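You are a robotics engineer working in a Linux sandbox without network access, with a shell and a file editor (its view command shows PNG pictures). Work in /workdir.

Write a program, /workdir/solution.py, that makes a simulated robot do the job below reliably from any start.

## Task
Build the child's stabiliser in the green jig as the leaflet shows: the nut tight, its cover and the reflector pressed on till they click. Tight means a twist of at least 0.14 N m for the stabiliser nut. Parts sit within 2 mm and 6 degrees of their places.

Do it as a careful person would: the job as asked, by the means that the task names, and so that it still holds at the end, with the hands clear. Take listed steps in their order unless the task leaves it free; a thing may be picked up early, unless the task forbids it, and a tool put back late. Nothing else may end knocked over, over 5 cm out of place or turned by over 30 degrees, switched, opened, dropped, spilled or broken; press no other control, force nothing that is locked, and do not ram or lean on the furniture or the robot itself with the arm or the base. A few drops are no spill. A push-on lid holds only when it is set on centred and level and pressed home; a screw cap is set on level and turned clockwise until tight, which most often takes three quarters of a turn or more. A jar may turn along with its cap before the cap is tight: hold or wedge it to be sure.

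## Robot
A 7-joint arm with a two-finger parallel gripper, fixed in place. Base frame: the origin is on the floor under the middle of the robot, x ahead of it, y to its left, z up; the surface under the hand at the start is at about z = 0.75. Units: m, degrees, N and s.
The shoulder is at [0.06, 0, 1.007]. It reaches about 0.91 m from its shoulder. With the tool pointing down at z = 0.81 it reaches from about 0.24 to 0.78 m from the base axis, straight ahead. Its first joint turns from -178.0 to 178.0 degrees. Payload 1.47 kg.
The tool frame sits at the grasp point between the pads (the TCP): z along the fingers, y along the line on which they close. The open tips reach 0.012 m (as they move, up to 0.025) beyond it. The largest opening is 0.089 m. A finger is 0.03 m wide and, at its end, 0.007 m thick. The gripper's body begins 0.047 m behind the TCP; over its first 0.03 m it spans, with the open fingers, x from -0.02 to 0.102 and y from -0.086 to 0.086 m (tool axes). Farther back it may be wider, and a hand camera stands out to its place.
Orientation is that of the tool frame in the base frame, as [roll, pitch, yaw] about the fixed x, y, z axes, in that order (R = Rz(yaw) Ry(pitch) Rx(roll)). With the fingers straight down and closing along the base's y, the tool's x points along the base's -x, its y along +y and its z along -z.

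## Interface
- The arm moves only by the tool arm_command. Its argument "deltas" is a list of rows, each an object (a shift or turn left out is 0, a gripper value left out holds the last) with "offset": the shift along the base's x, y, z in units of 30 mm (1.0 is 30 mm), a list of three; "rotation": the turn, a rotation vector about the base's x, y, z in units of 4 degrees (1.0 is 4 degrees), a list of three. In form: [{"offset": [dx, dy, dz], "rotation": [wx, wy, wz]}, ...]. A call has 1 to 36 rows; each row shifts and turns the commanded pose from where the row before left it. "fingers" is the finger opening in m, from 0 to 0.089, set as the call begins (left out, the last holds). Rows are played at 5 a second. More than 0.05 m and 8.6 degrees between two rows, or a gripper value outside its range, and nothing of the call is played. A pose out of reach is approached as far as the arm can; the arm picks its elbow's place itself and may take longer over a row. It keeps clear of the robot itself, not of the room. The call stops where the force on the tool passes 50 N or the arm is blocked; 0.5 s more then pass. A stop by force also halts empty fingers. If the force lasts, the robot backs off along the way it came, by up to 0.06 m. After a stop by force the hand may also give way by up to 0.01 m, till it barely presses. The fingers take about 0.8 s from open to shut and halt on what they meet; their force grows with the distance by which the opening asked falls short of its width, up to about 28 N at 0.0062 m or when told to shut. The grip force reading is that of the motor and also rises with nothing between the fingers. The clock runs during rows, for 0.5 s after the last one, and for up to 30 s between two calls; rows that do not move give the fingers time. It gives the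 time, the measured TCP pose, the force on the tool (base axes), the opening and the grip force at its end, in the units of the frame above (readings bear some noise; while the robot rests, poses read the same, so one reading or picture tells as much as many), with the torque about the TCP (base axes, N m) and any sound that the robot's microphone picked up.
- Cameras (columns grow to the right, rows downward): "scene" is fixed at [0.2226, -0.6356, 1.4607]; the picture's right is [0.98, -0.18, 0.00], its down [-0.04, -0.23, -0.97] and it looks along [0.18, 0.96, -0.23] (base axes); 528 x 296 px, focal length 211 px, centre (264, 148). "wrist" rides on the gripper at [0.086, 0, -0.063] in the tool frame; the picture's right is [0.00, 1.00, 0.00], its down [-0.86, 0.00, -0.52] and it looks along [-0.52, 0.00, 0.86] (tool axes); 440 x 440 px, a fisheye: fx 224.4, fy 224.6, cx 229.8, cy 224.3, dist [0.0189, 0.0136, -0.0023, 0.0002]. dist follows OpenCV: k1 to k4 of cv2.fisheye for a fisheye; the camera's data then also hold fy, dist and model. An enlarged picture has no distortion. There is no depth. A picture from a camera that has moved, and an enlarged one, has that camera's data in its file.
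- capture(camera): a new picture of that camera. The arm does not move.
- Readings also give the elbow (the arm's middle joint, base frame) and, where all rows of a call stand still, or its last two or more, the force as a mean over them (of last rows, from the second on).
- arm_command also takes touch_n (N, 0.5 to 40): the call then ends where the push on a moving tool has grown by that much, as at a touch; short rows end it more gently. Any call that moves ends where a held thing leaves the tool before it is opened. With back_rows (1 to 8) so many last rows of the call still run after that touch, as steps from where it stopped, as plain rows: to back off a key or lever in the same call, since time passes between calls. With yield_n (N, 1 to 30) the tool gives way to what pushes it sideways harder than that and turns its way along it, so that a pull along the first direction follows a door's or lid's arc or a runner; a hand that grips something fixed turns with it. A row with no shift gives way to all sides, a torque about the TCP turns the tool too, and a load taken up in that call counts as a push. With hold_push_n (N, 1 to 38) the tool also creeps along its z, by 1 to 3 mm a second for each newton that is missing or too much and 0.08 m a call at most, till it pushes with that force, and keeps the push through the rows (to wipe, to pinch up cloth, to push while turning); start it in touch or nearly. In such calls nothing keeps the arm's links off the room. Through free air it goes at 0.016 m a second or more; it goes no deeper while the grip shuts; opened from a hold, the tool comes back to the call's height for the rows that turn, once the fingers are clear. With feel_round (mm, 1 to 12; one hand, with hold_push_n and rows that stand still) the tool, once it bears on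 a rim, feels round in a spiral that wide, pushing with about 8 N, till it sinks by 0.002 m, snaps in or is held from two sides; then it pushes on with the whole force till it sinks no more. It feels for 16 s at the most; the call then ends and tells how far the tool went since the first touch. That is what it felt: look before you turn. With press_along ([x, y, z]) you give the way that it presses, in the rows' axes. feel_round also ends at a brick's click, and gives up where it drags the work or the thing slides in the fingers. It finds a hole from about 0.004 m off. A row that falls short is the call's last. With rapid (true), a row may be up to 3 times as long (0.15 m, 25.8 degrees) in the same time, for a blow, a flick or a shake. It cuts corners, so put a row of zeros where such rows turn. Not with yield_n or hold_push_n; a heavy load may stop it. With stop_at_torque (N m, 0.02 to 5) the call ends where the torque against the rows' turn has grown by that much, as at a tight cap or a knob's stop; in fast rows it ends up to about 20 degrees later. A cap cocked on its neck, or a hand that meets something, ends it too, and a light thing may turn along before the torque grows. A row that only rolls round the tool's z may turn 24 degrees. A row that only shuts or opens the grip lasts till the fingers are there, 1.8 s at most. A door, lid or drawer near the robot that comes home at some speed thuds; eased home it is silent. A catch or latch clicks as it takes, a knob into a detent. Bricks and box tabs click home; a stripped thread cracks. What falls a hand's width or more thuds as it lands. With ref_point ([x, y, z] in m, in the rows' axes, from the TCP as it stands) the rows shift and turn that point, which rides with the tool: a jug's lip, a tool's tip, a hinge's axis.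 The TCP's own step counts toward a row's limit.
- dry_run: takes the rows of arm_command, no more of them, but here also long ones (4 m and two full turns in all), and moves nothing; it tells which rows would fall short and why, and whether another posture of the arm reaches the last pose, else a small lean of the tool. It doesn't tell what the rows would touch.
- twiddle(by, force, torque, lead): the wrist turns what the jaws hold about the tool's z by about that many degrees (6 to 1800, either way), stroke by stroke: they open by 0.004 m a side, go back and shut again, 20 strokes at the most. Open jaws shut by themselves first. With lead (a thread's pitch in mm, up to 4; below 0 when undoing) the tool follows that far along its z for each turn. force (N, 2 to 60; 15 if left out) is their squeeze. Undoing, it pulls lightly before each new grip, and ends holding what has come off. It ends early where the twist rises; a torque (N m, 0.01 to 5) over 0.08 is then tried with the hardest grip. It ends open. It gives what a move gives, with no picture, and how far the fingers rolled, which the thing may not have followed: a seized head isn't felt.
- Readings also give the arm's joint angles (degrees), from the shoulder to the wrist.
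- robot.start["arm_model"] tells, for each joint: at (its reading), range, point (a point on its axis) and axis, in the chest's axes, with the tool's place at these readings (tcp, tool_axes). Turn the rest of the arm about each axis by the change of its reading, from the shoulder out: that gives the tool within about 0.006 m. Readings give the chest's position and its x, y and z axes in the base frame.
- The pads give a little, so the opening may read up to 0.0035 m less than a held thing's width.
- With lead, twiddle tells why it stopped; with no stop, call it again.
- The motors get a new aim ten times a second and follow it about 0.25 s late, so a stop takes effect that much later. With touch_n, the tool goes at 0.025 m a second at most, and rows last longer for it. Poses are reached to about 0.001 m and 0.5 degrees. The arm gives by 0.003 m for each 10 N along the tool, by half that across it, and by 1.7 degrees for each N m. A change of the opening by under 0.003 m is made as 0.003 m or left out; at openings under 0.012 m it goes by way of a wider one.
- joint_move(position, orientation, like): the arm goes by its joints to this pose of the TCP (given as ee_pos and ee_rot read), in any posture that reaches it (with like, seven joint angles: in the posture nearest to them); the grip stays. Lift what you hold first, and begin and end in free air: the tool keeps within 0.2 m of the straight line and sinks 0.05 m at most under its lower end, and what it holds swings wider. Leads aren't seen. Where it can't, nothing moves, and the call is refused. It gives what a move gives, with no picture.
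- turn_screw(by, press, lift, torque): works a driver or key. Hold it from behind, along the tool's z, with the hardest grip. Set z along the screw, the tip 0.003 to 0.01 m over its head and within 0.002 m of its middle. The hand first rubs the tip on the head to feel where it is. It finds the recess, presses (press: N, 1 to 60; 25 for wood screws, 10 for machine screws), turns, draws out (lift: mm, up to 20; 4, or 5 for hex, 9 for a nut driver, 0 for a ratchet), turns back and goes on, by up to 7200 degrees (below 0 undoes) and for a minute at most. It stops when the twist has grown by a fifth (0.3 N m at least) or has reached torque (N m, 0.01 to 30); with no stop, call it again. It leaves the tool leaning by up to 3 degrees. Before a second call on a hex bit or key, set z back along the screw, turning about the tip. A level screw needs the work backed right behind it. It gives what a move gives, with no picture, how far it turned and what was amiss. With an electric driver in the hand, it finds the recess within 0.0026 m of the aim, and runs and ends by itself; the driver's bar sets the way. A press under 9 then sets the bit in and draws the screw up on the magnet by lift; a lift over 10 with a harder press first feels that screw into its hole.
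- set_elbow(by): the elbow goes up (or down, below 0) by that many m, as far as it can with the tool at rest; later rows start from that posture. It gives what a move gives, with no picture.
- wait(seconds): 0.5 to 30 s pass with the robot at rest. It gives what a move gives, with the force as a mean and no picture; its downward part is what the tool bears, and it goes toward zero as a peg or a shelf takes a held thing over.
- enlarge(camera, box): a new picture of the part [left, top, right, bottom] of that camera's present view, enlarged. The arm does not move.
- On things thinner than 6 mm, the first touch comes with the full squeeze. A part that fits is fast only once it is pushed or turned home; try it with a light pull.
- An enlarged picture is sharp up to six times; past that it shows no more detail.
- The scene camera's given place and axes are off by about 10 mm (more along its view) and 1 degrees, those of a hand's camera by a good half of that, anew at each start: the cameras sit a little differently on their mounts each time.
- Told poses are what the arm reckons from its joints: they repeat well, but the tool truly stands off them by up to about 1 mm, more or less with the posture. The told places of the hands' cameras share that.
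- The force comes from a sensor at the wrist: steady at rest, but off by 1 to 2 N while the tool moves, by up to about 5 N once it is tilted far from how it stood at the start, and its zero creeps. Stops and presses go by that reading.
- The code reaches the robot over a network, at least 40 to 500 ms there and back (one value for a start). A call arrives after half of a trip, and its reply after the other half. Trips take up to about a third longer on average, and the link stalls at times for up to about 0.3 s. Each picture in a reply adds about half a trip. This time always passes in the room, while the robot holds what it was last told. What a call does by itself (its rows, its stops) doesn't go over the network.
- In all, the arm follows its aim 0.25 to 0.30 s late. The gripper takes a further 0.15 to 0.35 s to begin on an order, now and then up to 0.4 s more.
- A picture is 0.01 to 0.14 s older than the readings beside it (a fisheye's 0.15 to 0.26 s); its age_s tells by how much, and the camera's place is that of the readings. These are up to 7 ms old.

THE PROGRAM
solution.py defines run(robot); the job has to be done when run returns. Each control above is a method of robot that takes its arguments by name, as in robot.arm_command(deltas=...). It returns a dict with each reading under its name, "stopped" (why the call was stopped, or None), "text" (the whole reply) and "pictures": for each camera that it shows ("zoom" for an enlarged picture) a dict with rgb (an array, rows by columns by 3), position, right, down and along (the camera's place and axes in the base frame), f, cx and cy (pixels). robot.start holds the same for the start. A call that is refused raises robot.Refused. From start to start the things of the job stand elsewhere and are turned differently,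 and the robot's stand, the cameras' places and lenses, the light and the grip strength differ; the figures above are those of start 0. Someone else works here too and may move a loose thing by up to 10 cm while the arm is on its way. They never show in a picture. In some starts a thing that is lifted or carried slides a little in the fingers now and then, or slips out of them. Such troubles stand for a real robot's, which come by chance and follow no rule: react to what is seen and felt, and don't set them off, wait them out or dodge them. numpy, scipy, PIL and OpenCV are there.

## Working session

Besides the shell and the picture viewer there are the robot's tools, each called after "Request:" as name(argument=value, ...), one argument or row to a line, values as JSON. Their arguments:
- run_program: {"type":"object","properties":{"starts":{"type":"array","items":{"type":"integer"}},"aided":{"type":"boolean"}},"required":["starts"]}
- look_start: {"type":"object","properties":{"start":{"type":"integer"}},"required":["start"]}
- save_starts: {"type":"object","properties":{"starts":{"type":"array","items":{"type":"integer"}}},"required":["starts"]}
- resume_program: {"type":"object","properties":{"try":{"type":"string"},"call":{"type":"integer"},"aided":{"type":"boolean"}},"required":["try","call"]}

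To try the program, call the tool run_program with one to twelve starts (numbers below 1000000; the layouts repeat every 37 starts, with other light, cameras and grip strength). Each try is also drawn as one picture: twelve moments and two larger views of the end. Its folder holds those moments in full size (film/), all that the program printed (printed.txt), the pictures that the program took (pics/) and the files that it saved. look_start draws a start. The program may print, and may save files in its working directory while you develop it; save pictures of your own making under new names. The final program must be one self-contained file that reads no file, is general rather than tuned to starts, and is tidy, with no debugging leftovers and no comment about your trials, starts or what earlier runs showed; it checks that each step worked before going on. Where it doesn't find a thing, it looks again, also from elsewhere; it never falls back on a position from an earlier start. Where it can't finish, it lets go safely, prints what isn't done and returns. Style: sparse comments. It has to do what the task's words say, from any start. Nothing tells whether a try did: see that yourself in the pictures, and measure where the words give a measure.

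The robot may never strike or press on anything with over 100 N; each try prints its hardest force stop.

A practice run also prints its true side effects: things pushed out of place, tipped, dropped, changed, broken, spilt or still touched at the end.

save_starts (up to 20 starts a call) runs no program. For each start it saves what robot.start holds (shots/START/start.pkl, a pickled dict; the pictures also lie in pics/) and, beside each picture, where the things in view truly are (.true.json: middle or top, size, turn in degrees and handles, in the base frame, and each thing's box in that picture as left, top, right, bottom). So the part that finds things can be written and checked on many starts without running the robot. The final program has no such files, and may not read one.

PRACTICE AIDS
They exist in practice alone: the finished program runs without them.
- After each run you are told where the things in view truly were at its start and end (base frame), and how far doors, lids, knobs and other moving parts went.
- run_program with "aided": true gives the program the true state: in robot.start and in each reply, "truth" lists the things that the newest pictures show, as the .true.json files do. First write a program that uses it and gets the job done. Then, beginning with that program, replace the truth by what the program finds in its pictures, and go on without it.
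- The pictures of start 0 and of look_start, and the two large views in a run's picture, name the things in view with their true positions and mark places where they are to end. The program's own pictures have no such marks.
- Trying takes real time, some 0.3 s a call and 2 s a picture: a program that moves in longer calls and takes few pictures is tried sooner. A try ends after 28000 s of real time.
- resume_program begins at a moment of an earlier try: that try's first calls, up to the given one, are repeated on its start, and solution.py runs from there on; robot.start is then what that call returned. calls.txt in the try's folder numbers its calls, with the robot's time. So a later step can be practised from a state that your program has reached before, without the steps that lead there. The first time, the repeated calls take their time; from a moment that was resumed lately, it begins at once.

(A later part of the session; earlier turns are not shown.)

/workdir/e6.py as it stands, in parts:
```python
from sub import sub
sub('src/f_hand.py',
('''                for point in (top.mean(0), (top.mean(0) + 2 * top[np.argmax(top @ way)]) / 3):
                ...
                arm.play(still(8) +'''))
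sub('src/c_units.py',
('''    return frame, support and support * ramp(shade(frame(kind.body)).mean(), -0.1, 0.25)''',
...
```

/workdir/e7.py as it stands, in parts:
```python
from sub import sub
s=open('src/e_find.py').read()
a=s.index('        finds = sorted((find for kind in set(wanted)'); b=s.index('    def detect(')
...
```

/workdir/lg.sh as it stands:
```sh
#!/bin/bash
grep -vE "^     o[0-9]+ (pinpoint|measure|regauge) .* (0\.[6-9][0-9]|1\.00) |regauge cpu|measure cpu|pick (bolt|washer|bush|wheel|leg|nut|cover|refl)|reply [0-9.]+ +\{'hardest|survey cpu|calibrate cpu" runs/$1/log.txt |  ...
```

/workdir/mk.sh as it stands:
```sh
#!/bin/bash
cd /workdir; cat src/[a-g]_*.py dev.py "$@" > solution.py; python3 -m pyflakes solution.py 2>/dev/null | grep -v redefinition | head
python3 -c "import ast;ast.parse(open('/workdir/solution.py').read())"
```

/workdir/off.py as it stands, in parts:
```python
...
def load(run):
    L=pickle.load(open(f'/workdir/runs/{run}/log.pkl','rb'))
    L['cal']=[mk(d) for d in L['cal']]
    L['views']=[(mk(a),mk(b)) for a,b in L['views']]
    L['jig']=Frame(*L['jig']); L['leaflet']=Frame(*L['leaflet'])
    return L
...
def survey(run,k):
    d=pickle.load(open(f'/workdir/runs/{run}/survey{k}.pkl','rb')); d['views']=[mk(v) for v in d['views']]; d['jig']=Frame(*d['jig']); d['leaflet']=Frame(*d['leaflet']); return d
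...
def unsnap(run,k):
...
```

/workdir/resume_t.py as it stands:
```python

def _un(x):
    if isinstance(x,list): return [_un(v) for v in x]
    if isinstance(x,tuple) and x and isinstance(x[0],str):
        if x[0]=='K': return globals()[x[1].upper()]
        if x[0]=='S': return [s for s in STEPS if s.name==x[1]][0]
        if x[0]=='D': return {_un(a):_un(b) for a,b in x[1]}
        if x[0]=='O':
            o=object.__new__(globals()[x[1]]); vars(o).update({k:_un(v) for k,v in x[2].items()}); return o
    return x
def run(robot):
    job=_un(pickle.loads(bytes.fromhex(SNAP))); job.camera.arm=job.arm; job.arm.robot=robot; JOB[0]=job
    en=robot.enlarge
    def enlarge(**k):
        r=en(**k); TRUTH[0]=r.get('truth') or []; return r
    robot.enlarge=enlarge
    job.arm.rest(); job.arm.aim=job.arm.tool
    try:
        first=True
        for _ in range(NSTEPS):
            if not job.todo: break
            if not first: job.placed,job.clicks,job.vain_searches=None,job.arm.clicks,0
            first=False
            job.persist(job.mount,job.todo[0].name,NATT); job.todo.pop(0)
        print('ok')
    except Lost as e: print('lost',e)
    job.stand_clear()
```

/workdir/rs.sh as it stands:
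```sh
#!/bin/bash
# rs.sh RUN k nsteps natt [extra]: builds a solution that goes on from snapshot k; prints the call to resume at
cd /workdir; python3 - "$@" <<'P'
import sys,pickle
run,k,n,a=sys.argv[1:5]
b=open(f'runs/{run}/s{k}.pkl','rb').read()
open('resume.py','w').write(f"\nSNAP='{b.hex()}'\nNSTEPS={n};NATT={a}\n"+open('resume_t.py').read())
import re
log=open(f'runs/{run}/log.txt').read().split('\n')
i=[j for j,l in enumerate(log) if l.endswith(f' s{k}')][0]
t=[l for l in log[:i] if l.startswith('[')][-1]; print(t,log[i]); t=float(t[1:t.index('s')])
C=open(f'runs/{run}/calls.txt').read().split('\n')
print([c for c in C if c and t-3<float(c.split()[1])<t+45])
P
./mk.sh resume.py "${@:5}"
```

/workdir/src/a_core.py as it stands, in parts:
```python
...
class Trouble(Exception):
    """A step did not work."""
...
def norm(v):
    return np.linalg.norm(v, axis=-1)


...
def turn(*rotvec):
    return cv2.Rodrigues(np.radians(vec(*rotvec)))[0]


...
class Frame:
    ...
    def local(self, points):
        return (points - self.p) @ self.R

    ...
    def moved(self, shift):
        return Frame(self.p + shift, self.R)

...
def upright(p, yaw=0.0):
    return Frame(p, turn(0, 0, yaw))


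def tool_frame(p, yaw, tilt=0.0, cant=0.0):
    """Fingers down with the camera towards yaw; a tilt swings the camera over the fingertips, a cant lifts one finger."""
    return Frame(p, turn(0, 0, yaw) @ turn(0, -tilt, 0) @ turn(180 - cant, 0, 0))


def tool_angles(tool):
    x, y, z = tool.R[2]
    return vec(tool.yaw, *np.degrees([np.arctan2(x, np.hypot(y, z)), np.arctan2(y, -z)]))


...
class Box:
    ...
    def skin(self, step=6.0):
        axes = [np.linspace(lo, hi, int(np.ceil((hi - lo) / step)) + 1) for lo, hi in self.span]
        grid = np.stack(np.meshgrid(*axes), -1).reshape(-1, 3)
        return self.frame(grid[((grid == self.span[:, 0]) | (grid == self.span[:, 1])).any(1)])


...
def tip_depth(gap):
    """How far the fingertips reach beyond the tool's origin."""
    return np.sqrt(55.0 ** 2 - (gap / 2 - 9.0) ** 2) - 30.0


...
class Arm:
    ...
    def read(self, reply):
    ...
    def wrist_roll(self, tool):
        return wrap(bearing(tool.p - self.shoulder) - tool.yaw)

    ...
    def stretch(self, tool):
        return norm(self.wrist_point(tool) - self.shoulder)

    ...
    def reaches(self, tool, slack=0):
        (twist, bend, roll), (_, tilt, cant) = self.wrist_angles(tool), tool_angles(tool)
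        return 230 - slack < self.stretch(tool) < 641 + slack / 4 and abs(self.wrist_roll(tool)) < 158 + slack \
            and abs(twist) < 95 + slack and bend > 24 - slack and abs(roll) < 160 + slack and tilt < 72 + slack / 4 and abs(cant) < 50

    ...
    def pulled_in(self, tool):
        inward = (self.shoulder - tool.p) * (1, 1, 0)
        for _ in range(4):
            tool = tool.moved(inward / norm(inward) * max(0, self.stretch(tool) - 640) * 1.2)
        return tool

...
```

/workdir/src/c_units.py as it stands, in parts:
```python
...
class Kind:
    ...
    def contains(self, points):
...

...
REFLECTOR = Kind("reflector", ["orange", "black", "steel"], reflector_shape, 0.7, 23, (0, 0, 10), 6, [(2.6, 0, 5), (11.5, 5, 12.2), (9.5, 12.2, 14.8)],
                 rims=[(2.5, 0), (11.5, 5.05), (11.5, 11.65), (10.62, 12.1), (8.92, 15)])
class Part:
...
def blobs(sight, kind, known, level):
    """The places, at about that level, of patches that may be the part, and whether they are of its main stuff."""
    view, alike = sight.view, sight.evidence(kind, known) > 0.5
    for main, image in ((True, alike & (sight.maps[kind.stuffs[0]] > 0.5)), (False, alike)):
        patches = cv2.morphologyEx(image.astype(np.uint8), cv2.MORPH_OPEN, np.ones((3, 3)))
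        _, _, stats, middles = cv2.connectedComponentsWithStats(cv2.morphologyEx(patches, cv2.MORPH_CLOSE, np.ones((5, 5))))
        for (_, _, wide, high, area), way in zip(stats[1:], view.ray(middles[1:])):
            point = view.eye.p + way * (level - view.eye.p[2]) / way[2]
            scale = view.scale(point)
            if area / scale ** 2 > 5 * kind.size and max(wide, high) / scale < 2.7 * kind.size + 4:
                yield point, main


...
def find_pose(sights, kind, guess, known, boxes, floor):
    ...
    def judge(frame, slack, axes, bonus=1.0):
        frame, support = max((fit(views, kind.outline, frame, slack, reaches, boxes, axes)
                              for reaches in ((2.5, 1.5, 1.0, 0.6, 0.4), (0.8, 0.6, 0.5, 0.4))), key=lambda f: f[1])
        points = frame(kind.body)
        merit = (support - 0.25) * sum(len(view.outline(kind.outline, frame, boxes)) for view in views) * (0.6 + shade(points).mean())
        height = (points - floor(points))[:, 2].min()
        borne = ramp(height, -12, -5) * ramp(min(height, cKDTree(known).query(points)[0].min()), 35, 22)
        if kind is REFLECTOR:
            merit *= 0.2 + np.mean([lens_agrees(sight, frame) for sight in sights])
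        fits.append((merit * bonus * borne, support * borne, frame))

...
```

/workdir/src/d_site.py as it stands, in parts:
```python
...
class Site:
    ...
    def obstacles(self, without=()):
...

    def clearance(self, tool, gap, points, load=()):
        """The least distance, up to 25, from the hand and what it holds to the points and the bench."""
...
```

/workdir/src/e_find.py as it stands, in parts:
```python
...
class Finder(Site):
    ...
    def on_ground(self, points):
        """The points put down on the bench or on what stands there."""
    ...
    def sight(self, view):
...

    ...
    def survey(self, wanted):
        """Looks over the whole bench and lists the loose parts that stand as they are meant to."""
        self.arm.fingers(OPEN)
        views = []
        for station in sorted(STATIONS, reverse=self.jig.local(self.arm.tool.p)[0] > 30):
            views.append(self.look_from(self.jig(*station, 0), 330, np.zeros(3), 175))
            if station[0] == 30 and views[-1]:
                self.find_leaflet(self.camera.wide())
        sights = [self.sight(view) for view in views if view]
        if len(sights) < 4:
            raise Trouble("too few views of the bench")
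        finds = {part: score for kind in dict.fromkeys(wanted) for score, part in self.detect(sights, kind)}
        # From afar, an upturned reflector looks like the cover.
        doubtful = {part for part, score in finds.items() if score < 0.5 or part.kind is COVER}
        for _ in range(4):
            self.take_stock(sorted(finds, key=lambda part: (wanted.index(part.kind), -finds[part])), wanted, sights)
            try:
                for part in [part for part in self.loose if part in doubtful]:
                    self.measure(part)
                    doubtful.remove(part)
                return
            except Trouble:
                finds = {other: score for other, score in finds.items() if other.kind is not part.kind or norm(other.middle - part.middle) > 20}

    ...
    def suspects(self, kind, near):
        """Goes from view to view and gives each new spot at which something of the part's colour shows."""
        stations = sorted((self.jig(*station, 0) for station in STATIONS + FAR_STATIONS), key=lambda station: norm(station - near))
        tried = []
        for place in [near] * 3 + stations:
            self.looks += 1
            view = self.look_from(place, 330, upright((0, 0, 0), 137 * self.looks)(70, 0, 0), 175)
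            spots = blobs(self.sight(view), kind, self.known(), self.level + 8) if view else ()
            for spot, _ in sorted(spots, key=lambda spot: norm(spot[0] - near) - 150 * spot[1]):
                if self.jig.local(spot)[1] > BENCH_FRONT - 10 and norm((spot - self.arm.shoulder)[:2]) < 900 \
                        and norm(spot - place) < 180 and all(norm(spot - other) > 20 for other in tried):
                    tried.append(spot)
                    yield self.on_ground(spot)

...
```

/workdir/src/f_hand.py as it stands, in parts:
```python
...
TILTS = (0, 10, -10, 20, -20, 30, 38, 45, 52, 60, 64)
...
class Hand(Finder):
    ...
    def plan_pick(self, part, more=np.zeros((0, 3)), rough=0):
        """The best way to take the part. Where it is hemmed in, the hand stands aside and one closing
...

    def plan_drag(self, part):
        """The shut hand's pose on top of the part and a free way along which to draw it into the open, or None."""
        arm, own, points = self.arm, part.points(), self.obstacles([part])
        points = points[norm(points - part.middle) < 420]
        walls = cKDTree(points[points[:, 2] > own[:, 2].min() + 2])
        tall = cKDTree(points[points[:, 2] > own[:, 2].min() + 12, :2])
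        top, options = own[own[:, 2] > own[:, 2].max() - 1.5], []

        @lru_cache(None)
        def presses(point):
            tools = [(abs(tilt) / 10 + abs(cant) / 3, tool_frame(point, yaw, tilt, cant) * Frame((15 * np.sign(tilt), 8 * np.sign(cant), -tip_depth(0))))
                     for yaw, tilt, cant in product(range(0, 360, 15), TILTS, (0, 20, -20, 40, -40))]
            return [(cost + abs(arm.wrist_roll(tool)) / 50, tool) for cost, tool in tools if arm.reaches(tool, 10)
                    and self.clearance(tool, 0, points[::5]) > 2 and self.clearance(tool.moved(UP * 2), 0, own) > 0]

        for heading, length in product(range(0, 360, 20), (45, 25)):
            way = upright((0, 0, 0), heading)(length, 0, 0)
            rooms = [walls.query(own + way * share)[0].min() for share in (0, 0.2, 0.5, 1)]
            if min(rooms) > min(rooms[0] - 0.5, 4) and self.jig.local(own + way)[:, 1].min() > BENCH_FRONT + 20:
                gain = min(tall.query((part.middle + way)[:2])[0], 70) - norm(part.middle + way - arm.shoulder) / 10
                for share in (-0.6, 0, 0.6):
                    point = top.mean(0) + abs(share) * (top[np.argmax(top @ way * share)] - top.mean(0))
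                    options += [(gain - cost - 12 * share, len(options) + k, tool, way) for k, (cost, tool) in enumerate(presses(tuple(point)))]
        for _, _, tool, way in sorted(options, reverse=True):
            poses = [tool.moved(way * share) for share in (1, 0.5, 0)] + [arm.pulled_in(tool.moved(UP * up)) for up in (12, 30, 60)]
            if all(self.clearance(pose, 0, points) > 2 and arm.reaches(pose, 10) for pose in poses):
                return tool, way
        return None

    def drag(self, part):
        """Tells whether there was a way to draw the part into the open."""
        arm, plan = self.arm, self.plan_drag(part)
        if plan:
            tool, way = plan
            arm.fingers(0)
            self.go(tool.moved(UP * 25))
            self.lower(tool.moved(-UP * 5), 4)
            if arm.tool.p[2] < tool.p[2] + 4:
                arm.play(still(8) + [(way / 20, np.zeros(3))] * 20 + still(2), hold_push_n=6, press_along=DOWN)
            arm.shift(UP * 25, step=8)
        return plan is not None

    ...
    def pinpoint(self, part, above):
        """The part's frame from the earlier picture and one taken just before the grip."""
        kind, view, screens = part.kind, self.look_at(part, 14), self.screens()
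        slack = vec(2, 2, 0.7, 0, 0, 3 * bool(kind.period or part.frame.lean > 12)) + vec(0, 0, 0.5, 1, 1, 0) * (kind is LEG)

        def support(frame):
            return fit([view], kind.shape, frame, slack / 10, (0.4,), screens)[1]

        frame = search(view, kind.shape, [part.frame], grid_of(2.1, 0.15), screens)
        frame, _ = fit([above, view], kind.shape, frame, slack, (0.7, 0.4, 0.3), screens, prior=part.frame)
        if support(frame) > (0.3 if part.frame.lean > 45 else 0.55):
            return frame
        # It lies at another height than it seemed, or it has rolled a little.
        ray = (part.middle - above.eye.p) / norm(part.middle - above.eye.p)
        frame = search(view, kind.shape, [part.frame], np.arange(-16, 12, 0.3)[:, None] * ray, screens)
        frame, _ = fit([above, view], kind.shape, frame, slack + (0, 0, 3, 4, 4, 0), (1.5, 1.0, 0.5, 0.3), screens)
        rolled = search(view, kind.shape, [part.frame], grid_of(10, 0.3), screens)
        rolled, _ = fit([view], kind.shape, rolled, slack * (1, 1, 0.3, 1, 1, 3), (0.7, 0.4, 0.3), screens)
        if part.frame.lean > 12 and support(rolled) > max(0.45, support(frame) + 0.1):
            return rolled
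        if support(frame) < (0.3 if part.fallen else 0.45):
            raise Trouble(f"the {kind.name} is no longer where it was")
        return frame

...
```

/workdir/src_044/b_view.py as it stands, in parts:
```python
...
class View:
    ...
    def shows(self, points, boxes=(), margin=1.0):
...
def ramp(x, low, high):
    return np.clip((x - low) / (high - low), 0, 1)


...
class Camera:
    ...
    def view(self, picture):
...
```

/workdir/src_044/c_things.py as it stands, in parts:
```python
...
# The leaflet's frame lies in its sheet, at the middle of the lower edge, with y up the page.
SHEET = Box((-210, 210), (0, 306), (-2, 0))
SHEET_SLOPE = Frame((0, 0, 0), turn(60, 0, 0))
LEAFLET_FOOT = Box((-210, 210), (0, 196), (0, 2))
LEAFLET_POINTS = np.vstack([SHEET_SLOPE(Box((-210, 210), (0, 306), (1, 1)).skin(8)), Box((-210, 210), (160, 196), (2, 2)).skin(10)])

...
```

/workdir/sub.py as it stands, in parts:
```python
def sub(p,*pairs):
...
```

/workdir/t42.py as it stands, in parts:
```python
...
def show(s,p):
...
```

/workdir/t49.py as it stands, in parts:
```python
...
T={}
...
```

View /workdir/pics/a.png

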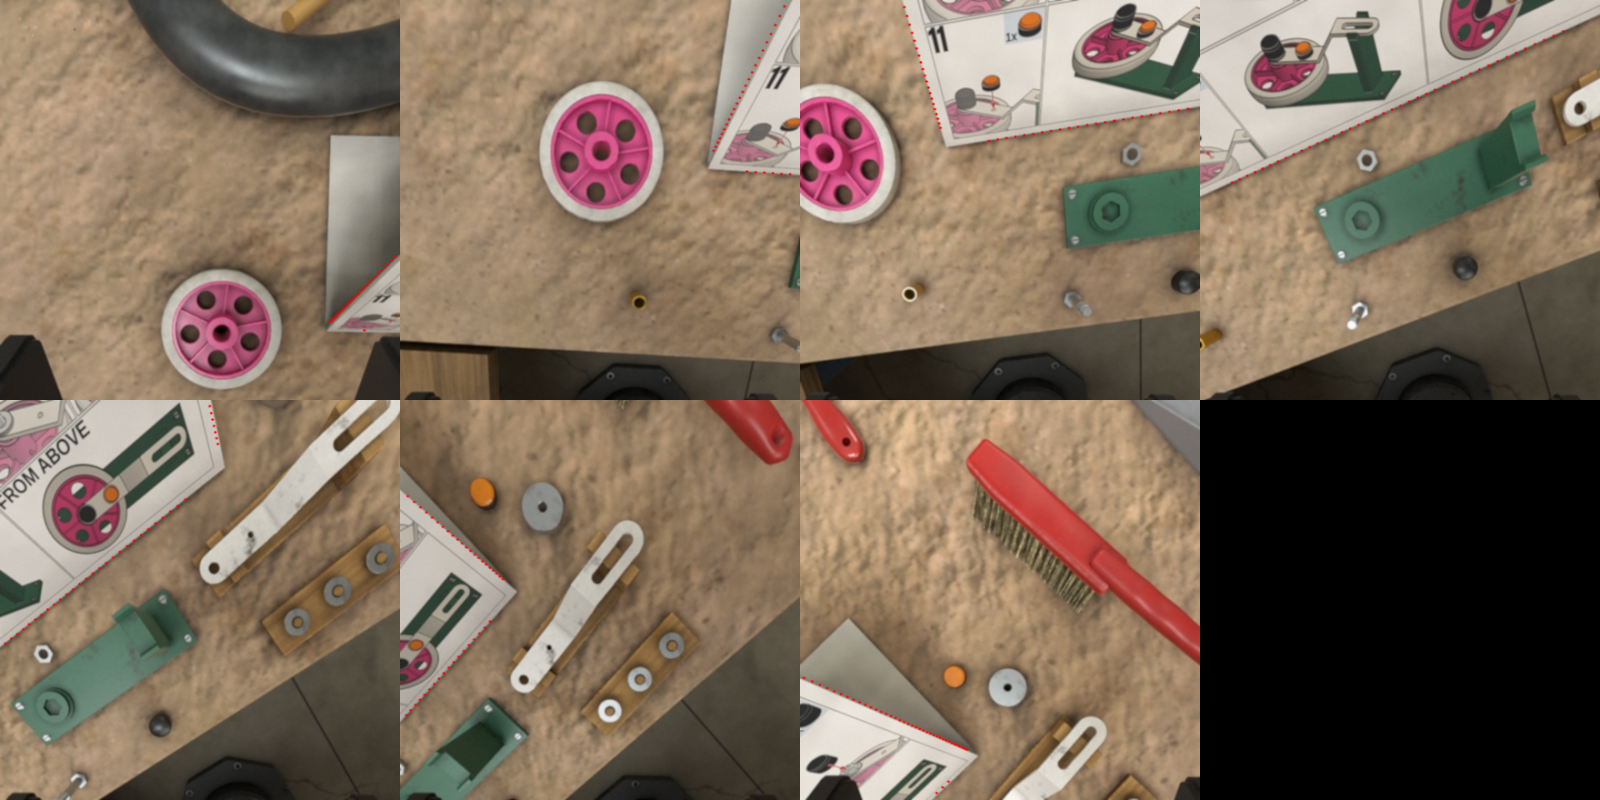

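```bash
cd /workdir && cat > t50.py <<'E'
from off import *
import json,io,contextlib
with contextlib.redirect_stdout(io.StringIO()): exec(open('t49.py').read().split('print(list')[0])
for dz in (0,2,4):
  SHEET_SLOPE.p[2]=dz; R=[]
  for f in sorted(glob.glob('runs/0[34][0-9]_*/survey*.pkl')):
    run=f.split('/')[1]; k=int(run.split('start')[1])%37
    if int(run[:3])<39 or k not in T: continue
    d=survey(run,f.split('survey')[1][:-4]); L=d['leaflet']; t=T[k]
    F,sup=fit(d['views'],sheet_shape,L,(6,6,0,0,0,1.5),(8,4,2,1)); R.append([*F.local(vec(*t['centre'])*1e3)[:2],F.yaw-t['yaw'],sup])
  R=np.array(R); print(dz,np.median(R,0),R.std(0),R[-2:])
E
python3 t50.py
```

```text
0 [ 0.88 94.96  0.01  0.69] [1.83 1.42 0.36 0.07] [[ 5.29 98.99 -1.08  0.64]
 [ 5.63 99.2  -1.01  0.61]]
2 [ 0.4  95.37 -0.1   0.78] [1.73 1.47 0.32 0.07] [[ 5.02 99.54 -1.15  0.85]
 [ 5.35 99.75 -1.08  0.83]]
4 [-0.02 96.01 -0.09  0.82] [1.69 1.46 0.31 0.11] [[  4.59 100.2   -1.09   0.94]
 [  4.91 100.36  -1.06   0.85]]
```

```bash
cd /workdir && cat > t51.py <<'E'
from off import *
SHEET_SLOPE.p[2]=3.5
for run,k in (('045_start22',0),('048_start22',12),('048_start22',16)):
    d=survey(run,k); F,s=fit(d['views'],jig_shape,d['jig'],(6,6,0,0,0,1.5),(6,3,1.5)); L,s2=fit(d['views'],sheet_shape,d['leaflet'],(6,6,0,0,0,1.5),(8,4,2,1))
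    print(d['jig'].local(F.p),F.yaw-d['jig'].yaw,s,L(0,96,0),L.yaw,s2)
for f in sorted(glob.glob('runs/04[58]_start22/l*.pkl')):
    print(f,[(x['centre'],x['yaw']) for x in pickle.load(open(f,'rb'))['truth'] if 'leaflet' in x['name']])
E
python3 t51.py
```

```text
[-0.41  0.2   0.  ] -0.012775110320419003 0.9176208090448453 [697.13 499.55 749.57] -45.038289211733634 0.8125
[-0.64  0.38  0.  ] -0.15281099340217708 0.3592494046286628 [691.86 500.68 749.57] -46.15302891087487 0.7961538461538461
[-0.4   0.22  0.  ] -0.10647224247733078 0.3641712057539084 [691.49 500.75 749.57] -46.08568056194527 0.8152610441767069
runs/045_start22/l038.pkl [([0.698, 0.5, 0.883], -45.0)]
runs/045_start22/l099.pkl [([0.692, 0.5, 0.883], -46.0)]
runs/045_start22/l102.pkl [([0.692, 0.5, 0.883], -46.0)]
runs/045_start22/l105.pkl [([0.692, 0.5, 0.883], -46.0)]
runs/045_start22/l108.pkl [([0.692, 0.5, 0.883], -46.0)]
runs/045_start22/l111.pkl [([0.693, 0.501, 0.883], -46.0)]
runs/045_start22/l112.pkl [([0.693, 0.501, 0.883], -46.0)]
runs/045_start22/l113.pkl [([0.693, 0.501, 0.883], -46.0)]
runs/045_start22/l114.pkl [([0.693, 0.501, 0.883], -46.0)]
runs/045_start22/l115.pkl [([0.693, 0.501, 0.883], -46.0)]
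runs/045_start22/l116.pkl [([0.693, 0.501, 0.883], -46.0)]
runs/045_start22/l119.pkl [([0.693, 0.501, 0.883], -46.0)]
runs/048_start22/l002.pkl [([0.692, 0.5, 0.883], -46.0)]
runs/048_start22/l004.pkl [([0.692, 0.5, 0.883], -46.0)]
runs/048_start22/l006.pkl [([0.692, 0.5, 0.883], -46.0)]
runs/048_start22/l007.pkl [([0.692, 0.5, 0.883], -46.0)]
runs/048_start22/l008.pkl [([0.692, 0.5, 0.883], -46.0)]
runs/048_start22/l009.pkl [([0.692, 0.5, 0.883], -46.0)]
runs/048_start22/l010.pkl [([0.692, 0.5, 0.883], -46.0)]
runs/048_start22/l012.pkl [([0.692, 0.5, 0.883], -46.0)]
runs/048_start22/l013.pkl [([0.692, 0.5, 0.883], -46.0)]
runs/048_start22/l014.pkl [([0.692, 0.5, 0.883], -46.0)]
runs/048_start22/l015.pkl [([0.692, 0.5, 0.883], -46.0)]
runs/048_start22/l016.pkl [([0.692, 0.5, 0.883], -46.0)]
runs/048_start22/l017.pkl [([0.692, 0.5, 0.883], -46.0)]
runs/048_start22/l018.pkl [([0.692, 0.5, 0.883], -46.0)]
runs/048_start22/l019.pkl []
runs/048_start22/l020.pkl []
```

```bash
cd /workdir && ./lg.sh 045_start22 170 | grep -v "plan_pick cpu.*room 8.0" | sed -n 1,62p; for r in 045_start24 045_start25; do ./lg.sh $r 170 | grep -v "plan_pick cpu.*room 8.0" | grep -E -A12 "TROUBLE|leg angles" | head -50; done
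```

```text
 o001 best_of cover 0.91 [81.6 -82.1 0.] lean 0 moved [0. -0. -0.]
 o002 best_of cover 0.91 [81.6 -82.1 0.] lean 0 moved [0. -0.2 -0.]
 o003 best_of nut 1.00 [25.2 49.5 0.1] lean 0 moved [0. -0.1 -0.1]
 o004 best_of nut 1.00 [25.2 49.5 0.1] lean 0 moved [0.1 0.1 -0.1]
 plan_pick cpu 1.4 nut angles [-117. 0. 0.] gap 31 room 5.8 pad [9. 0. 21.1]
 o006 support nut 1.00 [24.9 49.3 0.1] lean 0 moved [0. 0.1 -0.]
[128s] put_down
 plan_rest cpu 0.1 [-117. 1. 0.] lean 0 tool [139. 0. -0.]
 push 3 foot [-116. 0.7 0.1] F [0. 0. 0.4] gap 19.1
 o008 best_of bolt 0.97 [-41.2 -83.8 -0.] lean 0 moved [0.1 0.1 0.1]
 o009 best_of bolt 0.97 [-41.2 -83.8 -0.] lean 0 moved [-0.3 0.1 -0.]
 o011 support bolt 0.77 [-41.1 -83.7 0.6] lean 0 moved [-0.1 0. 0.]
[164s] insert bolt
 push 4 foot [0.1 0. 12.4] F [0. -0.1 0.2] gap 9.9
 o015 find_on_axis bolt 0.87 [-0.1 -0.3 12.2] lean 0 moved [0.4 0. -0.2]
 o016 best_of washer 0.79 [256.1 -69.5 19.7] lean 0 moved [-0.1 -0. 0.3]
 o017 best_of washer 0.81 [256.1 -69.5 19.7] lean 0 moved [0.1 0.2 0.3]
 plan_pick cpu 0.3 washer angles [110. 0. 0.] gap 39 room 7.7 pad [0. -0. 20.4]
 o019 support washer 0.89 [256.6 -69.6 20.9] lean 0 moved [-0. 0. 0.]
[198s] insert first washer
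 o023 find_on_axis washer 0.59 [-0.4 -0.8 19.5] lean 0 moved [0.4 -0.1 -0.7]
 o024 best_of bush 0.82 [-207.4 -49.5 -0.] lean 0 moved [-0. -0.1 0.]
 o025 best_of bush 0.82 [-207.4 -49.5 -0.] lean 0 moved [-0.1 -0. 0.]
 o027 support bush 0.94 [-207.5 -49.7 0.3] lean 0 moved [0. -0.1 -0.]
[242s] insert bush
 push 4 foot [-0.2 0. 21.8] F [0. 0.1 0.3] gap 15.2
 o031 find_on_axis bush 0.71 [-0.7 -0.4 22.4] lean 0 moved [0.4 -0. -0.8]
 o032 best_of wheel 0.82 [-253.7 83.5 -0.1] lean 0 moved [-0.1 -0.5 0.]
 o033 best_of wheel 0.81 [-253.6 83.5 -0.1] lean 0 moved [-0.1 -0.3 0.]
 o035 support wheel 0.80 [-253.1 84. 0.] lean 0 moved [0. 0.1 -0.]
[286s] insert wheel
 reply 290.1 stopped in row 10: the held thing left the tool; the commanded pose is now the measured one {} 
 TROUBLE in insert the move ended early s1
[293s] seek wheel
 o037 find_pose wheel 0.92 [-233.1 -6.9 0.2] lean 0 moved [0.1 0.1 -4.]
 o038 LOCATE wheel guess [-236.2 -7. 0.] 0.67 [-233.1 -6.9 16.7] true-est [0.1 0.9 -0.3] tilt 0 est 0
 o039 best_of wheel 0.78 [-233.2 -6.6 0.2] lean 0 moved [0. 0.3 0.]
 o041 support wheel 0.80 [-233. -6.5 0.1] lean 0 moved [-0.2 0.1 0.1]
[361s] insert wheel
 push 4 foot [-0.4 0.1 20.9] F [0. 0.1 0.1] gap 29.7
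 o045 find_on_axis wheel 0.81 [-1. 0.4 20.9] lean 0 moved [0.6 0. -0.8]
 o046 best_of washer 0.73 [301. -66.3 19.7] lean 0 moved [0.1 0.1 0.3]
 o047 best_of washer 0.73 [301. -66.3 19.7] lean 0 moved [0. 0. 0.3]
 plan_pick cpu 0.3 washer angles [100. 0. 0.] gap 39 room 7.7 pad [0. -0. 20.4]
 o049 support washer 0.85 [301.5 -66.6 20.7] lean 0 moved [-0. -0. -0.]
[406s] insert second washer
 o052 regauge washer 0.56 [6. -0.5 87.1] lean 2 moved [0.4 0.2 -0.3]
 push 4 foot [-0. 0. 75.4] F [-0.2 0.5 0.4] gap 23.8
 o055 regauge washer 0.57 [-1.4 -0.3 79.6] lean 0 moved [0.1 0.1 0.1]
 o056 regauge washer 0.58 [-0.2 -0.3 77.2] lean 4 moved [0.6 -0.1 -0.6]
 push 4 foot [0.1 0.8 76.5] F [0. 0.1 -0.3] gap 23.8
 reply 448.7 {'the tool went since the first touch': [-0.0008, 0.002, 0.0004]} 
 push feel foot [-1. 1.7 56.9] F [0.1 -4.6 9.6] gap 23.8
 push 4 foot [-0.8 1.2 57.] F [0.1 -0.4 1.] gap 23.8
 o057 find_on_axis washer 0.80 [-0.1 0.7 56.3] lean 0 moved [0.1 0. -0.3]
 o058 best_of leg 0.58 [214.7 15.2 20.7] lean 0 moved [0.5 0.3 -0.6]
 o059 best_of leg 0.58 [214.7 15.1 20.7] lean 0 moved [0.6 0.2 -0.6]
 plan_pick cpu 0.2 leg angles [141. -10. 0.] gap 40 room 5.8 pad [5. 0. 17.5]
 o060 pinpoint leg 0.51 [214.7 15.1 21.5] lean 0 moved [-0.4 0.1 -0.8]
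 o061 support leg 0.47 [214.6 15.1 21.6] lean 0 moved [0. -0. -0.1]
 o062 pinpoint leg 0.51 [214.7 15.1 21.7] lean 0 moved [-0.2 -0.1 -1.4]
 o063 pinpoint leg 0.53 [213.9 14.8 21.2] lean 1 moved [0.4 -0.1 -0.6]
 plan_pick cpu 0.1 leg angles [132. 0. 0.] gap 40 room 5.4 pad [0. -0. 15.9]
 o047 support leg 0.61 [224.7 21.1 19.7] lean 2 moved [0.1 0.1 -0.]
[380s] insert leg
 push 4 foot [0.5 0.2 57.6] F [0.2 0.2 -0.4] gap 26.1
 o051 find_on_axis leg 0.82 [-0.1 0.6 59.5] lean 1 moved [0.4 0.3 -2.1]
 o052 best_of washer 0.79 [363.9 -49. 19.7] lean 0 moved [-0.3 0.2 0.2]
 o053 best_of washer 0.78 [363.9 -49. 19.7] lean 0 moved [-0.1 0.2 0.3]
 plan_pick cpu 0.1 washer angles [80. 0. 0.] gap 39 room 7.7 pad [0. -0. 20.4]
 o055 support washer 0.85 [364.2 -48.9 20.3] lean 0 moved [0. 0. -0.]
[420s] insert third washer
 o059 find_on_axis washer 0.80 [-0.5 0.3 62.3] lean 0 moved [0.1 -0. -0.1]
 o060 best_of nut 1.00 [-128.6 -50.5 0.2] lean 0 moved [0.1 0.2 -0.1]
 o061 best_of nut 1.00 [-128.6 -50.5 0.2] lean 0 moved [0.1 0. -0.1]
--
 TROUBLE in measure the reflector is not where it seemed to be s1
 TROUBLE in pick the reflector is not where it seemed to be 
[692s] seek reflector
 o080 find_pose reflector 0.84 [354.1 118.7 3.9] lean 41 moved [-0. 0. 0.]
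 o081 LOCATE reflector guess [352.9 111.3 0.] 0.84 [352.3 114.2 9.5] true-est [0.1 -0.1 -0.8] tilt 42 est 41
 o082 best_of reflector 0.82 [354.4 118.7 4.] lean 41 moved [0.2 -0. 0.]
 o084 support reflector 0.85 [354.4 118.7 4.] lean 41 moved [-0. -0. 0.]
[753s] insert reflector
 push 4 foot [42.2 0.1 60.5] F [0.1 0.6 0.2] gap 22.5
 reply 784.5 stopped in row 8: it sank and bears again, or is held from two sides; the commanded pose is now the measured o {'the tool went since the first touch': [-0.00
 push feel foot [42.1 -1.8 58.3] F [1.1 1.2 0.5] gap 22.5
 push 4 foot [42.2 -1. 58.1] F [0.9 1. 1.4] gap 22.5
 reply 790.0 {'heard': 'snap'} 
 push 30 foot [42.5 0.2 56.1] F [-4.1 -5.3 22.8] gap 22.5
 plan_pick cpu 0.1 leg angles [86. 0. 14.] gap 40 room 3.4 pad [-0. -0. 19.2]
 o051 support leg 0.73 [231.3 36.3 20.2] lean 1 moved [0.2 -0.2 -0.1]
[443s] insert leg
 o056 find_on_axis leg 0.81 [-0.2 -0.1 59.9] lean 1 moved [-0.3 0.1 -1.3]
 o057 best_of washer 0.97 [367.2 -71.4 19.7] lean 0 moved [0.1 0.1 0.4]
 o058 best_of washer 0.95 [367.1 -71.4 19.7] lean 0 moved [0.1 0.2 0.4]
 plan_pick cpu 0.2 washer angles [30. 0. 0.] gap 39 room 7.7 pad [0. -0. 20.4]
 o060 support washer 0.82 [366.9 -72. 20.] lean 0 moved [-0. -0. 0.]
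[491s] insert third washer
 o064 find_on_axis washer 0.81 [-0.5 0.1 62.4] lean 0 moved [0. 0.1 0.1]
 o065 best_of nut 1.00 [78.7 -50.1 0.2] lean 0 moved [-0.1 0. -0.2]
 o066 best_of nut 1.00 [78.7 -50.1 0.2] lean 0 moved [-0.1 0.1 -0.2]
 plan_pick cpu 1.4 nut angles [27. 0. 0.] gap 31 room 2.8 pad [12. -0. 21.1]
--
 TROUBLE in regauge the nut sits badly in the fingers s1
 TROUBLE in pick the nut sits badly in the fingers 
[542s] put_down
 plan_rest cpu 0.2 [-108. -35. 0.] lean 0 tool [95. 0. 0.]
 push 3 foot [-108.2 -34.9 -0.2] F [-0.6 0.4 0.3] gap 16.8
 o071 best_of nut 1.00 [-109.7 -35.5 0.1] lean 0 moved [-0.1 0.1 -0.2]
 o072 best_of nut 1.00 [-109.7 -35.5 0.1] lean 0 moved [0. 0.2 -0.1]
 o074 support nut 0.95 [-109.7 -35.5 0.1] lean 0 moved [0. 0. -0.]
[577s] insert nut
 push 4 foot [-0.2 0.2 73.3] F [-1.1 0.2 0.5] gap 16.8
 o078 find_on_axis nut 0.94 [-0. -0.4 73.1] lean 0 moved [0.1 0.1 -0.3]
 reply 670.5 {'fingers rolled': 1140.0, 'strokes': 7} 
 o079 find_on_axis nut 0.96 [-0.3 0.3 68.3] lean 0 moved [0.3 0. -0.6]
 reply 757.7 the twist at the wrist rose to the torque asked for {'fingers rolled': 1039.0, 'strokes': 8} 
```

```bash
cd /workdir && ./lg.sh 045_start22 170 | grep -v "plan_pick cpu.*room 8.0" | grep -B3 -A22 "insert cover" | tail -22; python3 - <<'E'
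import pickle
for n in ('038','099'):
    print(n,[(x['name'],x['centre'],x['yaw']) for x in pickle.load(open(f'/workdir/runs/045_start22/l{n}.pkl','rb'))['truth'] if 'leaflet' in x['name'] or 'rest' in x['name']])
E
grep -n "o099" runs/045_start22/log.txt | cut -c1-100;  grep -n "^\[" runs/045_start22/log.txt | sed -n 20,40p | tr '\n' ';'
```

```text
 push 4 foot [0.5 0.3 65.7] F [0.1 -0.4 0.8] gap 25.1
 reply 786.9 {'heard': 'snap'} 
 push 30 foot [1. 1.5 64.3] F [-3.7 -5.2 17.5] gap 25.1
 o095 find_on_axis cover 1.00 [0.6 0.4 64.8] lean 0 moved [-0.3 0. 0.4]
[791s] press_home cover
 o096 best_of reflector 0.88 [308.6 154. 0.] lean 0 moved [-0. 0.1 -0.]
 o097 best_of reflector 0.88 [308.6 154. 0.] lean 0 moved [0. 0.1 -0.]
 plan_pick cpu 0.1 reflector None
 plan_pick cpu 1.3 reflector None
 plan_pick cpu 1.2 reflector None
[796s] drag reflector
 plan_drag cpu 6.2 (array([-60., -10., -40.]), array([25.7, -36.9, 0.]))
 TROUBLE in pick the fingers cannot close on the reflector where it lay s2
[824s] seek reflector
 o098 find_pose reflector 0.64 [309.5 154.5 -0.3] lean 4 moved [0.4 0.2 0.]
 o099 LOCATE reflector guess [309.6 154. 0.] 0.67 [309.1 154. 6.9] true-est [0.4 0.4 0.5] tilt 0 est 2
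 o100 best_of reflector 0.88 [309.7 154. -0.4] lean 2 moved [-0.1 -0.1 -0.2]
 plan_pick cpu 0.2 reflector None
 plan_pick cpu 1.9 reflector None
 plan_pick cpu 1.0 reflector None
[859s] drag reflector
 plan_drag cpu 7.1 (array([-60., -10., -40.]), array([25.7, -36.9, 0.]))
038 [('stabiliser leaflet', [0.698, 0.5, 0.883], -45.0)]
099 [('reflector rest', [0.849, 0.254, 0.756], -45.0), ('leg rest', [0.748, 0.231, 0.778], -39.0), ('stabiliser leaflet', [0.692, 0.5, 0.883], -46.0)]
215:     o099 LOCATE reflector guess [309.6 154.    0. ] 0.67 [309.1 154.    6.9] true-est [0.4 0.4 
164:[544s] pick nut;173:[560s] insert nut;184:[735s] pick cover;193:[755s] insert cover;202:[791s] press_home cover;203:[791s] pick reflector;210:[796s] drag reflector;213:[824s] seek reflector;216:[840s] pick reflector;222:[859s] drag reflector;225:[889s] seek reflector;228:[905s] pick reflector;234:[910s] drag reflector;237:[940s] seek reflector;240:[956s] pick reflector;246:[962s] drag reflector;249:[993s] seek reflector;252:[1009s] pick reflector;258:[1014s] drag reflector;262:[1041s] seek reflector;271:[1289s] pick reflector;
```

```bash
cd /workdir && cat > e8.py <<'E'
from sub import sub
sub('src/c_things.py',
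("SHEET = Box((-210, 210), (0, 306), (-2, 0))\nSHEET_SLOPE = Frame((0, 0, 0), turn(60, 0, 0))","SHEET = Box((-213, 213), (-4, 306), (-3, 1))\nSHEET_SLOPE = Frame((0, 0, 3.5), turn(60, 0, 0))"),
("Box((-210, 210), (0, 306), (1, 1)).skin(8)","Box((-210, 210), (-3, 303), (0, 0)).skin(8)"))
sub('src/c_units.py',
('''    for main, image in ((True, alike & (sight.maps[kind.stuffs[0]] > 0.5)), (False, alike)):
''','''    for k, image in enumerate([alike & (sight.maps[stuff] > 0.5) for stuff in kind.stuffs] + [alike]):
'''),
("yield point, main","yield point, k == 0"),
('''        if kind is REFLECTOR:
            merit *=''','''        borne *= ramp(max(view.shows(points, boxes[:1]).mean() for view in views), 0.6, 0.9)
        if kind is REFLECTOR:
            merit *='''))
sub('src/e_find.py',
('''        sights = [self.sight(view) for view in views if view]
        if len(sights) < 4:
            raise Trouble("too few views of the bench")
''','''        views = [view for view in views if view]
        if len(views) < 4:
            raise Trouble("too few views of the bench")
        self.leaflet = fit(views, sheet_shape, self.leaflet, (6, 6, 0, 0, 0, 1.5), (8, 4, 2, 1))[0]
        sights = [self.sight(view) for view in views]
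'''),
('''            for spot, _ in sorted(spots, key=lambda spot: norm(spot[0] - near) - 150 * spot[1]):
''','''            spots = [(norm(spot - near) - 150 * main, spot) for spot, main in spots] + [(60, near)] * (kind in self.last_seen)
            for _, spot in sorted(spots, key=lambda spot: spot[0]):
'''))
sub('src/f_hand.py',
("if support(frame) > (0.3 if part.frame.lean > 45 else 0.55):","if support(frame) > (0.3 if part.frame.lean > 45 else min(0.55, kind.bar + 0.05)):"),
("if support(frame) < (0.3 if part.fallen else 0.45):","if support(frame) < (0.3 if part.fallen else min(0.45, kind.bar - 0.05)):"))
E
python3 e8.py; cat > t52.py <<'E'
from t42 import *
s=unsnap('048_start22',2); s.failed_grips=[]; d=survey('048_start22',12)
s.leaflet=fit(d['views'],sheet_shape,d['leaflet'],(6,6,0,0,0,1.5),(8,4,2,1))[0]; print(s.jig.local(s.leaflet.p))
for u,v in ((334.5,143),(330,160),(350,160),(370,130)):
    show(s,Part(REFLECTOR,s.jig*Frame((u,v,15),turn(180,0,0)),True))
for u,v in ((309,154),(319,152),(325,150),(330,150)):
    show(s,Part(REFLECTOR,s.jig*Frame((u,v,0)),True))
E
python3 t52.py
```

```text
[53.24 77.89  0.  ]
reflector [334. 143.  15.] 180 -> None 5.9
   drag (array([60., 38., 20.]), array([  6., -24.,   0.])) 3.5
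reflector [330. 160.  15.] 180 -> None 3.1
   drag (array([-45.,  20., -40.]), array([ 20., -14.,   0.])) 2.4
reflector [350. 160.  15.] 180 -> (array([25., 48.,  0.]), np.float64(3.0), 1, 27, array([-11.1,  -0. ,  24.8])) 1.3
   rest [-124.    0.   13.] 100 [140. -32.   0.] [(35, np.float64(100.0)), (65, np.float64(120.0)), (65, np.float64(135.0)), (65, np.float64(150.0))] 0.1
reflector [370. 130.  15.] 180 -> (array([10., 45.,  0.]), np.float64(2.9), 1, 30, array([-11. ,   0. ,  24.9])) 1.7
   rest [-124.    0.   13.] 100 [140. -35.   0.] [(40, np.float64(100.0)), (65, np.float64(120.0)), (65, np.float64(135.0)), (65, np.float64(150.0))] 0.1
reflector [309. 154.   0.] 0 -> None 2.1
   drag (array([-60.,   0., -40.]), array([24., -7.,  0.])) 5.7
reflector [319. 152.   0.] 0 -> None 2.3
   drag (array([-60.,   0., -40.]), array([ 14., -21.,   0.])) 5.8
reflector [325. 150.   0.] 0 -> None 2.7
   drag (array([-60., -10., -40.]), array([ 20., -14.,   0.])) 6.5
reflector [330. 150.   0.] 0 -> None 5.3
   drag (array([ 15.,  45., -20.]), array([  6., -24.,   0.])) 6.7
```

```bash
cd /workdir && cat > t53.py <<'E'
from off import *
from multiprocessing import Pool
cv2.setNumThreads(1)
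s=unsnap('048_start22',2); s.failed_grips=[]; d=survey('045_start22',0)
s.leaflet=fit(d['views'],sheet_shape,d['leaflet'],(6,6,0,0,0,1.5),(8,4,2,1))[0]
def one(a):
    u,v=a; pl=s.plan_pick(Part(REFLECTOR,s.jig*Frame((u,v,0)),True),rough=1)
    return f'{pl.room:.0f}/{tool_angles(pl.tool)[1]:.0f}' if pl else '-'
if __name__=='__main__':
    print(s.jig.local(s.leaflet(210,0,0)),s.jig.local(s.arm.shoulder),[s.jig.local(b.frame(b.middle)).round() for b in s.stands if b.half[2]>20])
    U=range(285,376,15)
    with Pool(2) as p:
        for v in range(190,79,-15): print(v,*[f'{x:>6}' for x in p.map(one,[(u,v) for u in U])],flush=True)
    print('   ',*[f'{u:>6}' for u in U])
E
python3 t53.py
```

```text
[269.64  80.21   0.  ] [ -39.1  -626.56  257.43] [array([350.,  26.,  32.])]
190      -      -      -      -      -      -      -
175      -      -      -      -      -      -      -
160      -      -      -      -      -   1/48      -
145      -      -      -      -      -   5/45   4/48
130      -      -      -   1/38   1/38   8/38   4/45
115      -   1/34   3/34   5/34   5/34   6/34   5/38
100      -   2/30   8/30   8/30   5/30   5/30   5/34
85   1/30  6/-20   4/30   3/30   1/30   4/30   4/30
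       285    300    315    330    345    360    375
```

```bash
cd /workdir && python3 - <<'E'
s=open('src/f_hand.py').read()
a=s.index('    def plan_drag(self, part):'); b=s.index('    def drag(self, part):')
s=s[:a]+'''    def plan_drag(self, part):
        """The shut hand's pose behind the part or on top of it and a free way along which to draw it into the open, or None."""
        arm, own, points, options = self.arm, part.points(), self.obstacles([part]), []
        points = points[norm(points - part.middle) < 420]
        walls, tall = (cKDTree(points[points[:, 2] > own[:, 2].min() + height, :size]) for height, size in ((2, 3), (12, 2)))
        clutter = cKDTree(self.clutter[:, :2])

        def presses(point):
            tools = [(abs(tilt) / 10 + abs(cant) / 3, tool_frame(point, yaw, tilt, cant) * Frame((15 * np.sign(tilt), 8 * np.sign(cant), -tip_depth(0))))
                     for yaw, tilt, cant in product(range(0, 360, 15), TILTS, (0, 20, -20, 40, -40))]
            return [tool for _, tool in sorted(tools, key=lambda tool: tool[0] + abs(arm.wrist_roll(tool[1])) / 50) if arm.stretch(tool) < 645]

        for heading, length in product(range(0, 360, 20), (45, 25)):
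            way = upright((0, 0, 0), heading)(length, 0, 0)
            rooms = [walls.query(own + way * share)[0].min() for share in (0, 0.2, 0.5, 1)]
            if min(rooms) > min(rooms[0] - 0.5, 4) and self.jig.local(own + way)[:, 1].min() > BENCH_FRONT + 20:
                end, rear = part.middle + way, -((own - part.middle) @ way).min() / length
                away = norm((end - arm.shoulder)[:2])
                gain = min(tall.query(end[:2])[0], 70) - away / 10 - max(away - 720, 0) + 3 * min(clutter.query(end[:2])[0], part.kind.size + 3)
                for back, bonus in ((rear + 4, 20), (0.6 * rear, 8), (0, 0), (-0.6 * rear, -15)):
                    column = self.on_ground(part.middle - way * back / length) + UP * np.arange(3, 70, 0.5)[:, None]
                    inside = column[part.kind.contains(part.frame.local(column))]
                    point = inside[-1] if len(inside) else column[0] if back > rear else vec(*column[0, :2], own[:, 2].max())
                    options.append((gain + bonus, len(options), point, way))
        for _, _, point, way in sorted(options, reverse=True)[:60]:
            for tool in presses(point):
                poses = [tool.moved(way * share) for share in (0, 1, 0.5)] + [tool.moved(UP * up) for up in (12, 30)]
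                if all(self.clearance(pose, 0, points[::7]) > 2 and arm.reaches(pose, 10) for pose in poses) and self.clearance(tool.moved(UP * 2), 0, own) > 0 \\
                        and all(self.clearance(pose, 0, points) > 2.5 for pose in poses + [arm.pulled_in(tool.moved(UP * 60))]):
                    return tool, way
        return None

'''+s[b:]
open('src/f_hand.py','w').write(s)
E
cat > t52.py <<'E'
from off import *
s=unsnap('048_start22',2); s.failed_grips=[]; d=survey('045_start22',0)
s.leaflet=fit(d['views'],sheet_shape,d['leaflet'],(6,6,0,0,0,1.5),(8,4,2,1))[0]; print(s.jig.local(s.leaflet.p))
def dr(F,kind=REFLECTOR):
    p=Part(kind,s.jig*F,True); t=time.time(); d=s.plan_drag(p)
    if d:
        _,tilt,cant=tool_angles(d[0]).round(); c=d[0](-15*np.sign(tilt),-8*np.sign(cant),tip_depth(0))
    print(F.p,round(F.lean),d and (np.round(tool_angles(d[0])),(s.jig.R.T@d[1]).round(),(s.jig.local(c)-s.jig.local(p.middle)*(1,1,0)).round()),round(time.time()-t,1),flush=True)
for u,v in ((334.5,143),(330,160),(300,135)): dr(Frame((u,v,15),turn(180,0,0)))
for u,v in ((309,154),(319,152),(300,170),(330,180)): dr(Frame((u,v,0)))
dr(Frame((25,5,34.7)),WASHER); dr(Frame((40,72,0)),NUT)
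E
python3 t52.py
```

```text
[59.65 80.78  0.  ]
[334.5 143.   15. ] 180 (array([-75.,  10., -40.]), array([-32., -32.,   0.]), array([ 0.,  0., 14.])) 2.1
[330. 160.  15.] 180 (array([-60.,   0., -40.]), array([-11., -23.,   0.]), array([-3., -6., 10.])) 6.3
[300. 135.  15.] 180 (array([-45.,   0., -40.]), array([ 12., -43.,   0.]), array([-2.,  7., 10.])) 0.5
[309. 154.   0.] 0 (array([-60.,   0., -40.]), array([ -2., -25.,   0.]), array([ 1.,  7., 14.])) 2.3
[319. 152.   0.] 0 (array([-60.,   0., -40.]), array([24., -7.,  0.]), array([-7.,  2., 14.])) 2.4
[300. 170.   0.] 0 None 7.5
[330. 180.   0.] 0 None 5.7
[25.   5.  34.7] 0 None 42.0
[40. 72.  0.] 0 None 41.2
```

```bash
cd /workdir && ./rs.sh 045_start22 4 1 8 >/dev/null
```

```text
(no output)
```

Request:
resume_program(
  try="045_start22",
  call=342,
  aided=true,
)

```text
start 22: the program ran to its end; ended at 1099 s after 65 calls; force stops 0; side effects: none; picture: runs/049_start22/film.png
truly, at the start (base frame, m): stabiliser axle bolt middle [0.442, 0.386, 0.782], turned -65.0 degrees; stabiliser washer middle [0.663, 0.186, 0.771], turned -41.0 degrees; brass wheel bush middle [0.348, 0.528, 0.767], turned -109.0 degrees; pink stabiliser wheel middle [0.41, 0.655, 0.766], turned -70.0 degrees; stabiliser washer middle [0.697, 0.157, 0.771], turned -41.0 degrees; white stabiliser leg middle [0.753, 0.228, 0.79], turned -39.0 degrees; stabiliser nut middle [0.583, 0.434, 0.754], turned -167.0 degrees; black nut cover middle [0.53, 0.301, 0.759], turned -46.0 degrees
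truly, at the end (base frame, m): pink stabiliser wheel middle [0.53, 0.418, 0.788], turned -58.0 degrees; white stabiliser leg middle [0.584, 0.363, 0.828], turned -45.0 degrees; stabiliser washer middle [0.53, 0.417, 0.813], turned 26.0 degrees; black nut cover middle [0.53, 0.417, 0.824], turned -171.0 degrees; round orange reflector middle [0.56, 0.387, 0.814], turned -57.0 degrees; stabiliser leaflet middle [0.692, 0.5, 0.883], turned -46.0 degrees; washer peg board middle [0.697, 0.157, 0.762], turned -41.0 degrees; leg rest middle [0.748, 0.231, 0.778], turned -39.0 degrees
reflector: the fingers cannot close on the reflector where it lay
ok
```

```bash
cd /workdir; ./lg.sh 049_start22 150 | grep -v "None$"
```

```text
[942s] seek reflector
 o001 find_pose reflector 0.73 [308.7 153.5 1.5] lean 1 moved [0.4 -0.1 -1.]
 o002 LOCATE reflector guess [308.6 154.7 0.] 0.73 [308.8 153.4 8.9] true-est [1. 0.6 -1.5] tilt 0 est 1
 o003 best_of reflector 0.67 [308.9 153.8 1.4] lean 1 moved [-0.4 0. -0.1]
[962s] drag reflector
 plan_drag cpu 2.1 (array([-60., 0., -40.]), array([-2.2, -24.9, 0.]))
 push feel tip [309.1 143.6 17.4] F [1.9 1.7 5.8] gap 0.0
 TROUBLE in pick the fingers cannot close on the reflector where it lay s1
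[990s] seek reflector
 o004 find_pose reflector 0.80 [307.2 130.2 1.1] lean 1 moved [0.5 0.1 -0.5]
 o005 LOCATE reflector guess [308.1 129.9 0.] 0.80 [307.1 130. 8.5] true-est [0.7 0. -1.1] tilt 0 est 1
 o006 best_of reflector 0.92 [307.4 130. 0.9] lean 1 moved [-0.1 -0. 0.2]
 plan_pick cpu 0.2 reflector angles [50. 52. 0.] gap 37 room 1.4 pad [-12. 0. 22.3]
 plan_pick cpu 2.2 reflector angles [50. 45. 0.] gap 30 room 0.7 ROUGH pad [-5. 0. 21.7]
 plan_pick cpu 2.9 reflector angles [40. 38. -10.] gap 30 room 1.4 ROUGH ROUGH pad [-9. -0. 21.7]
 o008 support reflector 0.95 [306.5 130.2 0.2] lean 1 moved [-0. -0. 0.]
[1032s] insert reflector
 reply 1049.9 {'OOR': 'row 1'} [60. 38. -19. 90. -52. 51. 108.]
 ELBOW [0.0861, 0.2812, 1.101] [0.1849, 0.1818, 1.2061] [95. 68. -72. 92. 19. 39. 68.] [60. 38. -19. 90. -52. 51. 108.] dt 1.9 moved [-0.3 0.1 0.4]
 push 4 foot [41.3 0.2 62.9] F [-0.4 0. 1.] gap 22.8
 reply 1078.2 {'the tool went since the first touch': [-0.0005, -0.0027, -0.0037]} 
 push feel foot [42.9 -1.2 59.2] F [0.8 2.1 7.9] gap 22.8
 push 4 foot [42.8 -1.5 59.6] F [0.4 1.3 2.1] gap 22.8
 reply 1083.3 {'heard': 'snap'} 
 push 30 foot [42.7 -0.6 57.7] F [-2.7 0.1 20.2] gap 22.8
 o012 find_on_axis reflector 0.87 [42.4 -0.1 57.5] lean 0 moved [0. -0.3 0.1]
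[1087s] press_home reflector
END 2 wheel[-1.0, 1.1, 38.4] leg[76.1, 0.2, 78.4] washer[-0.3, 0.4, 63.4] cover[-0.3, 0.4, 74.4] reflector[42.2, 0.3, 64.4]
```

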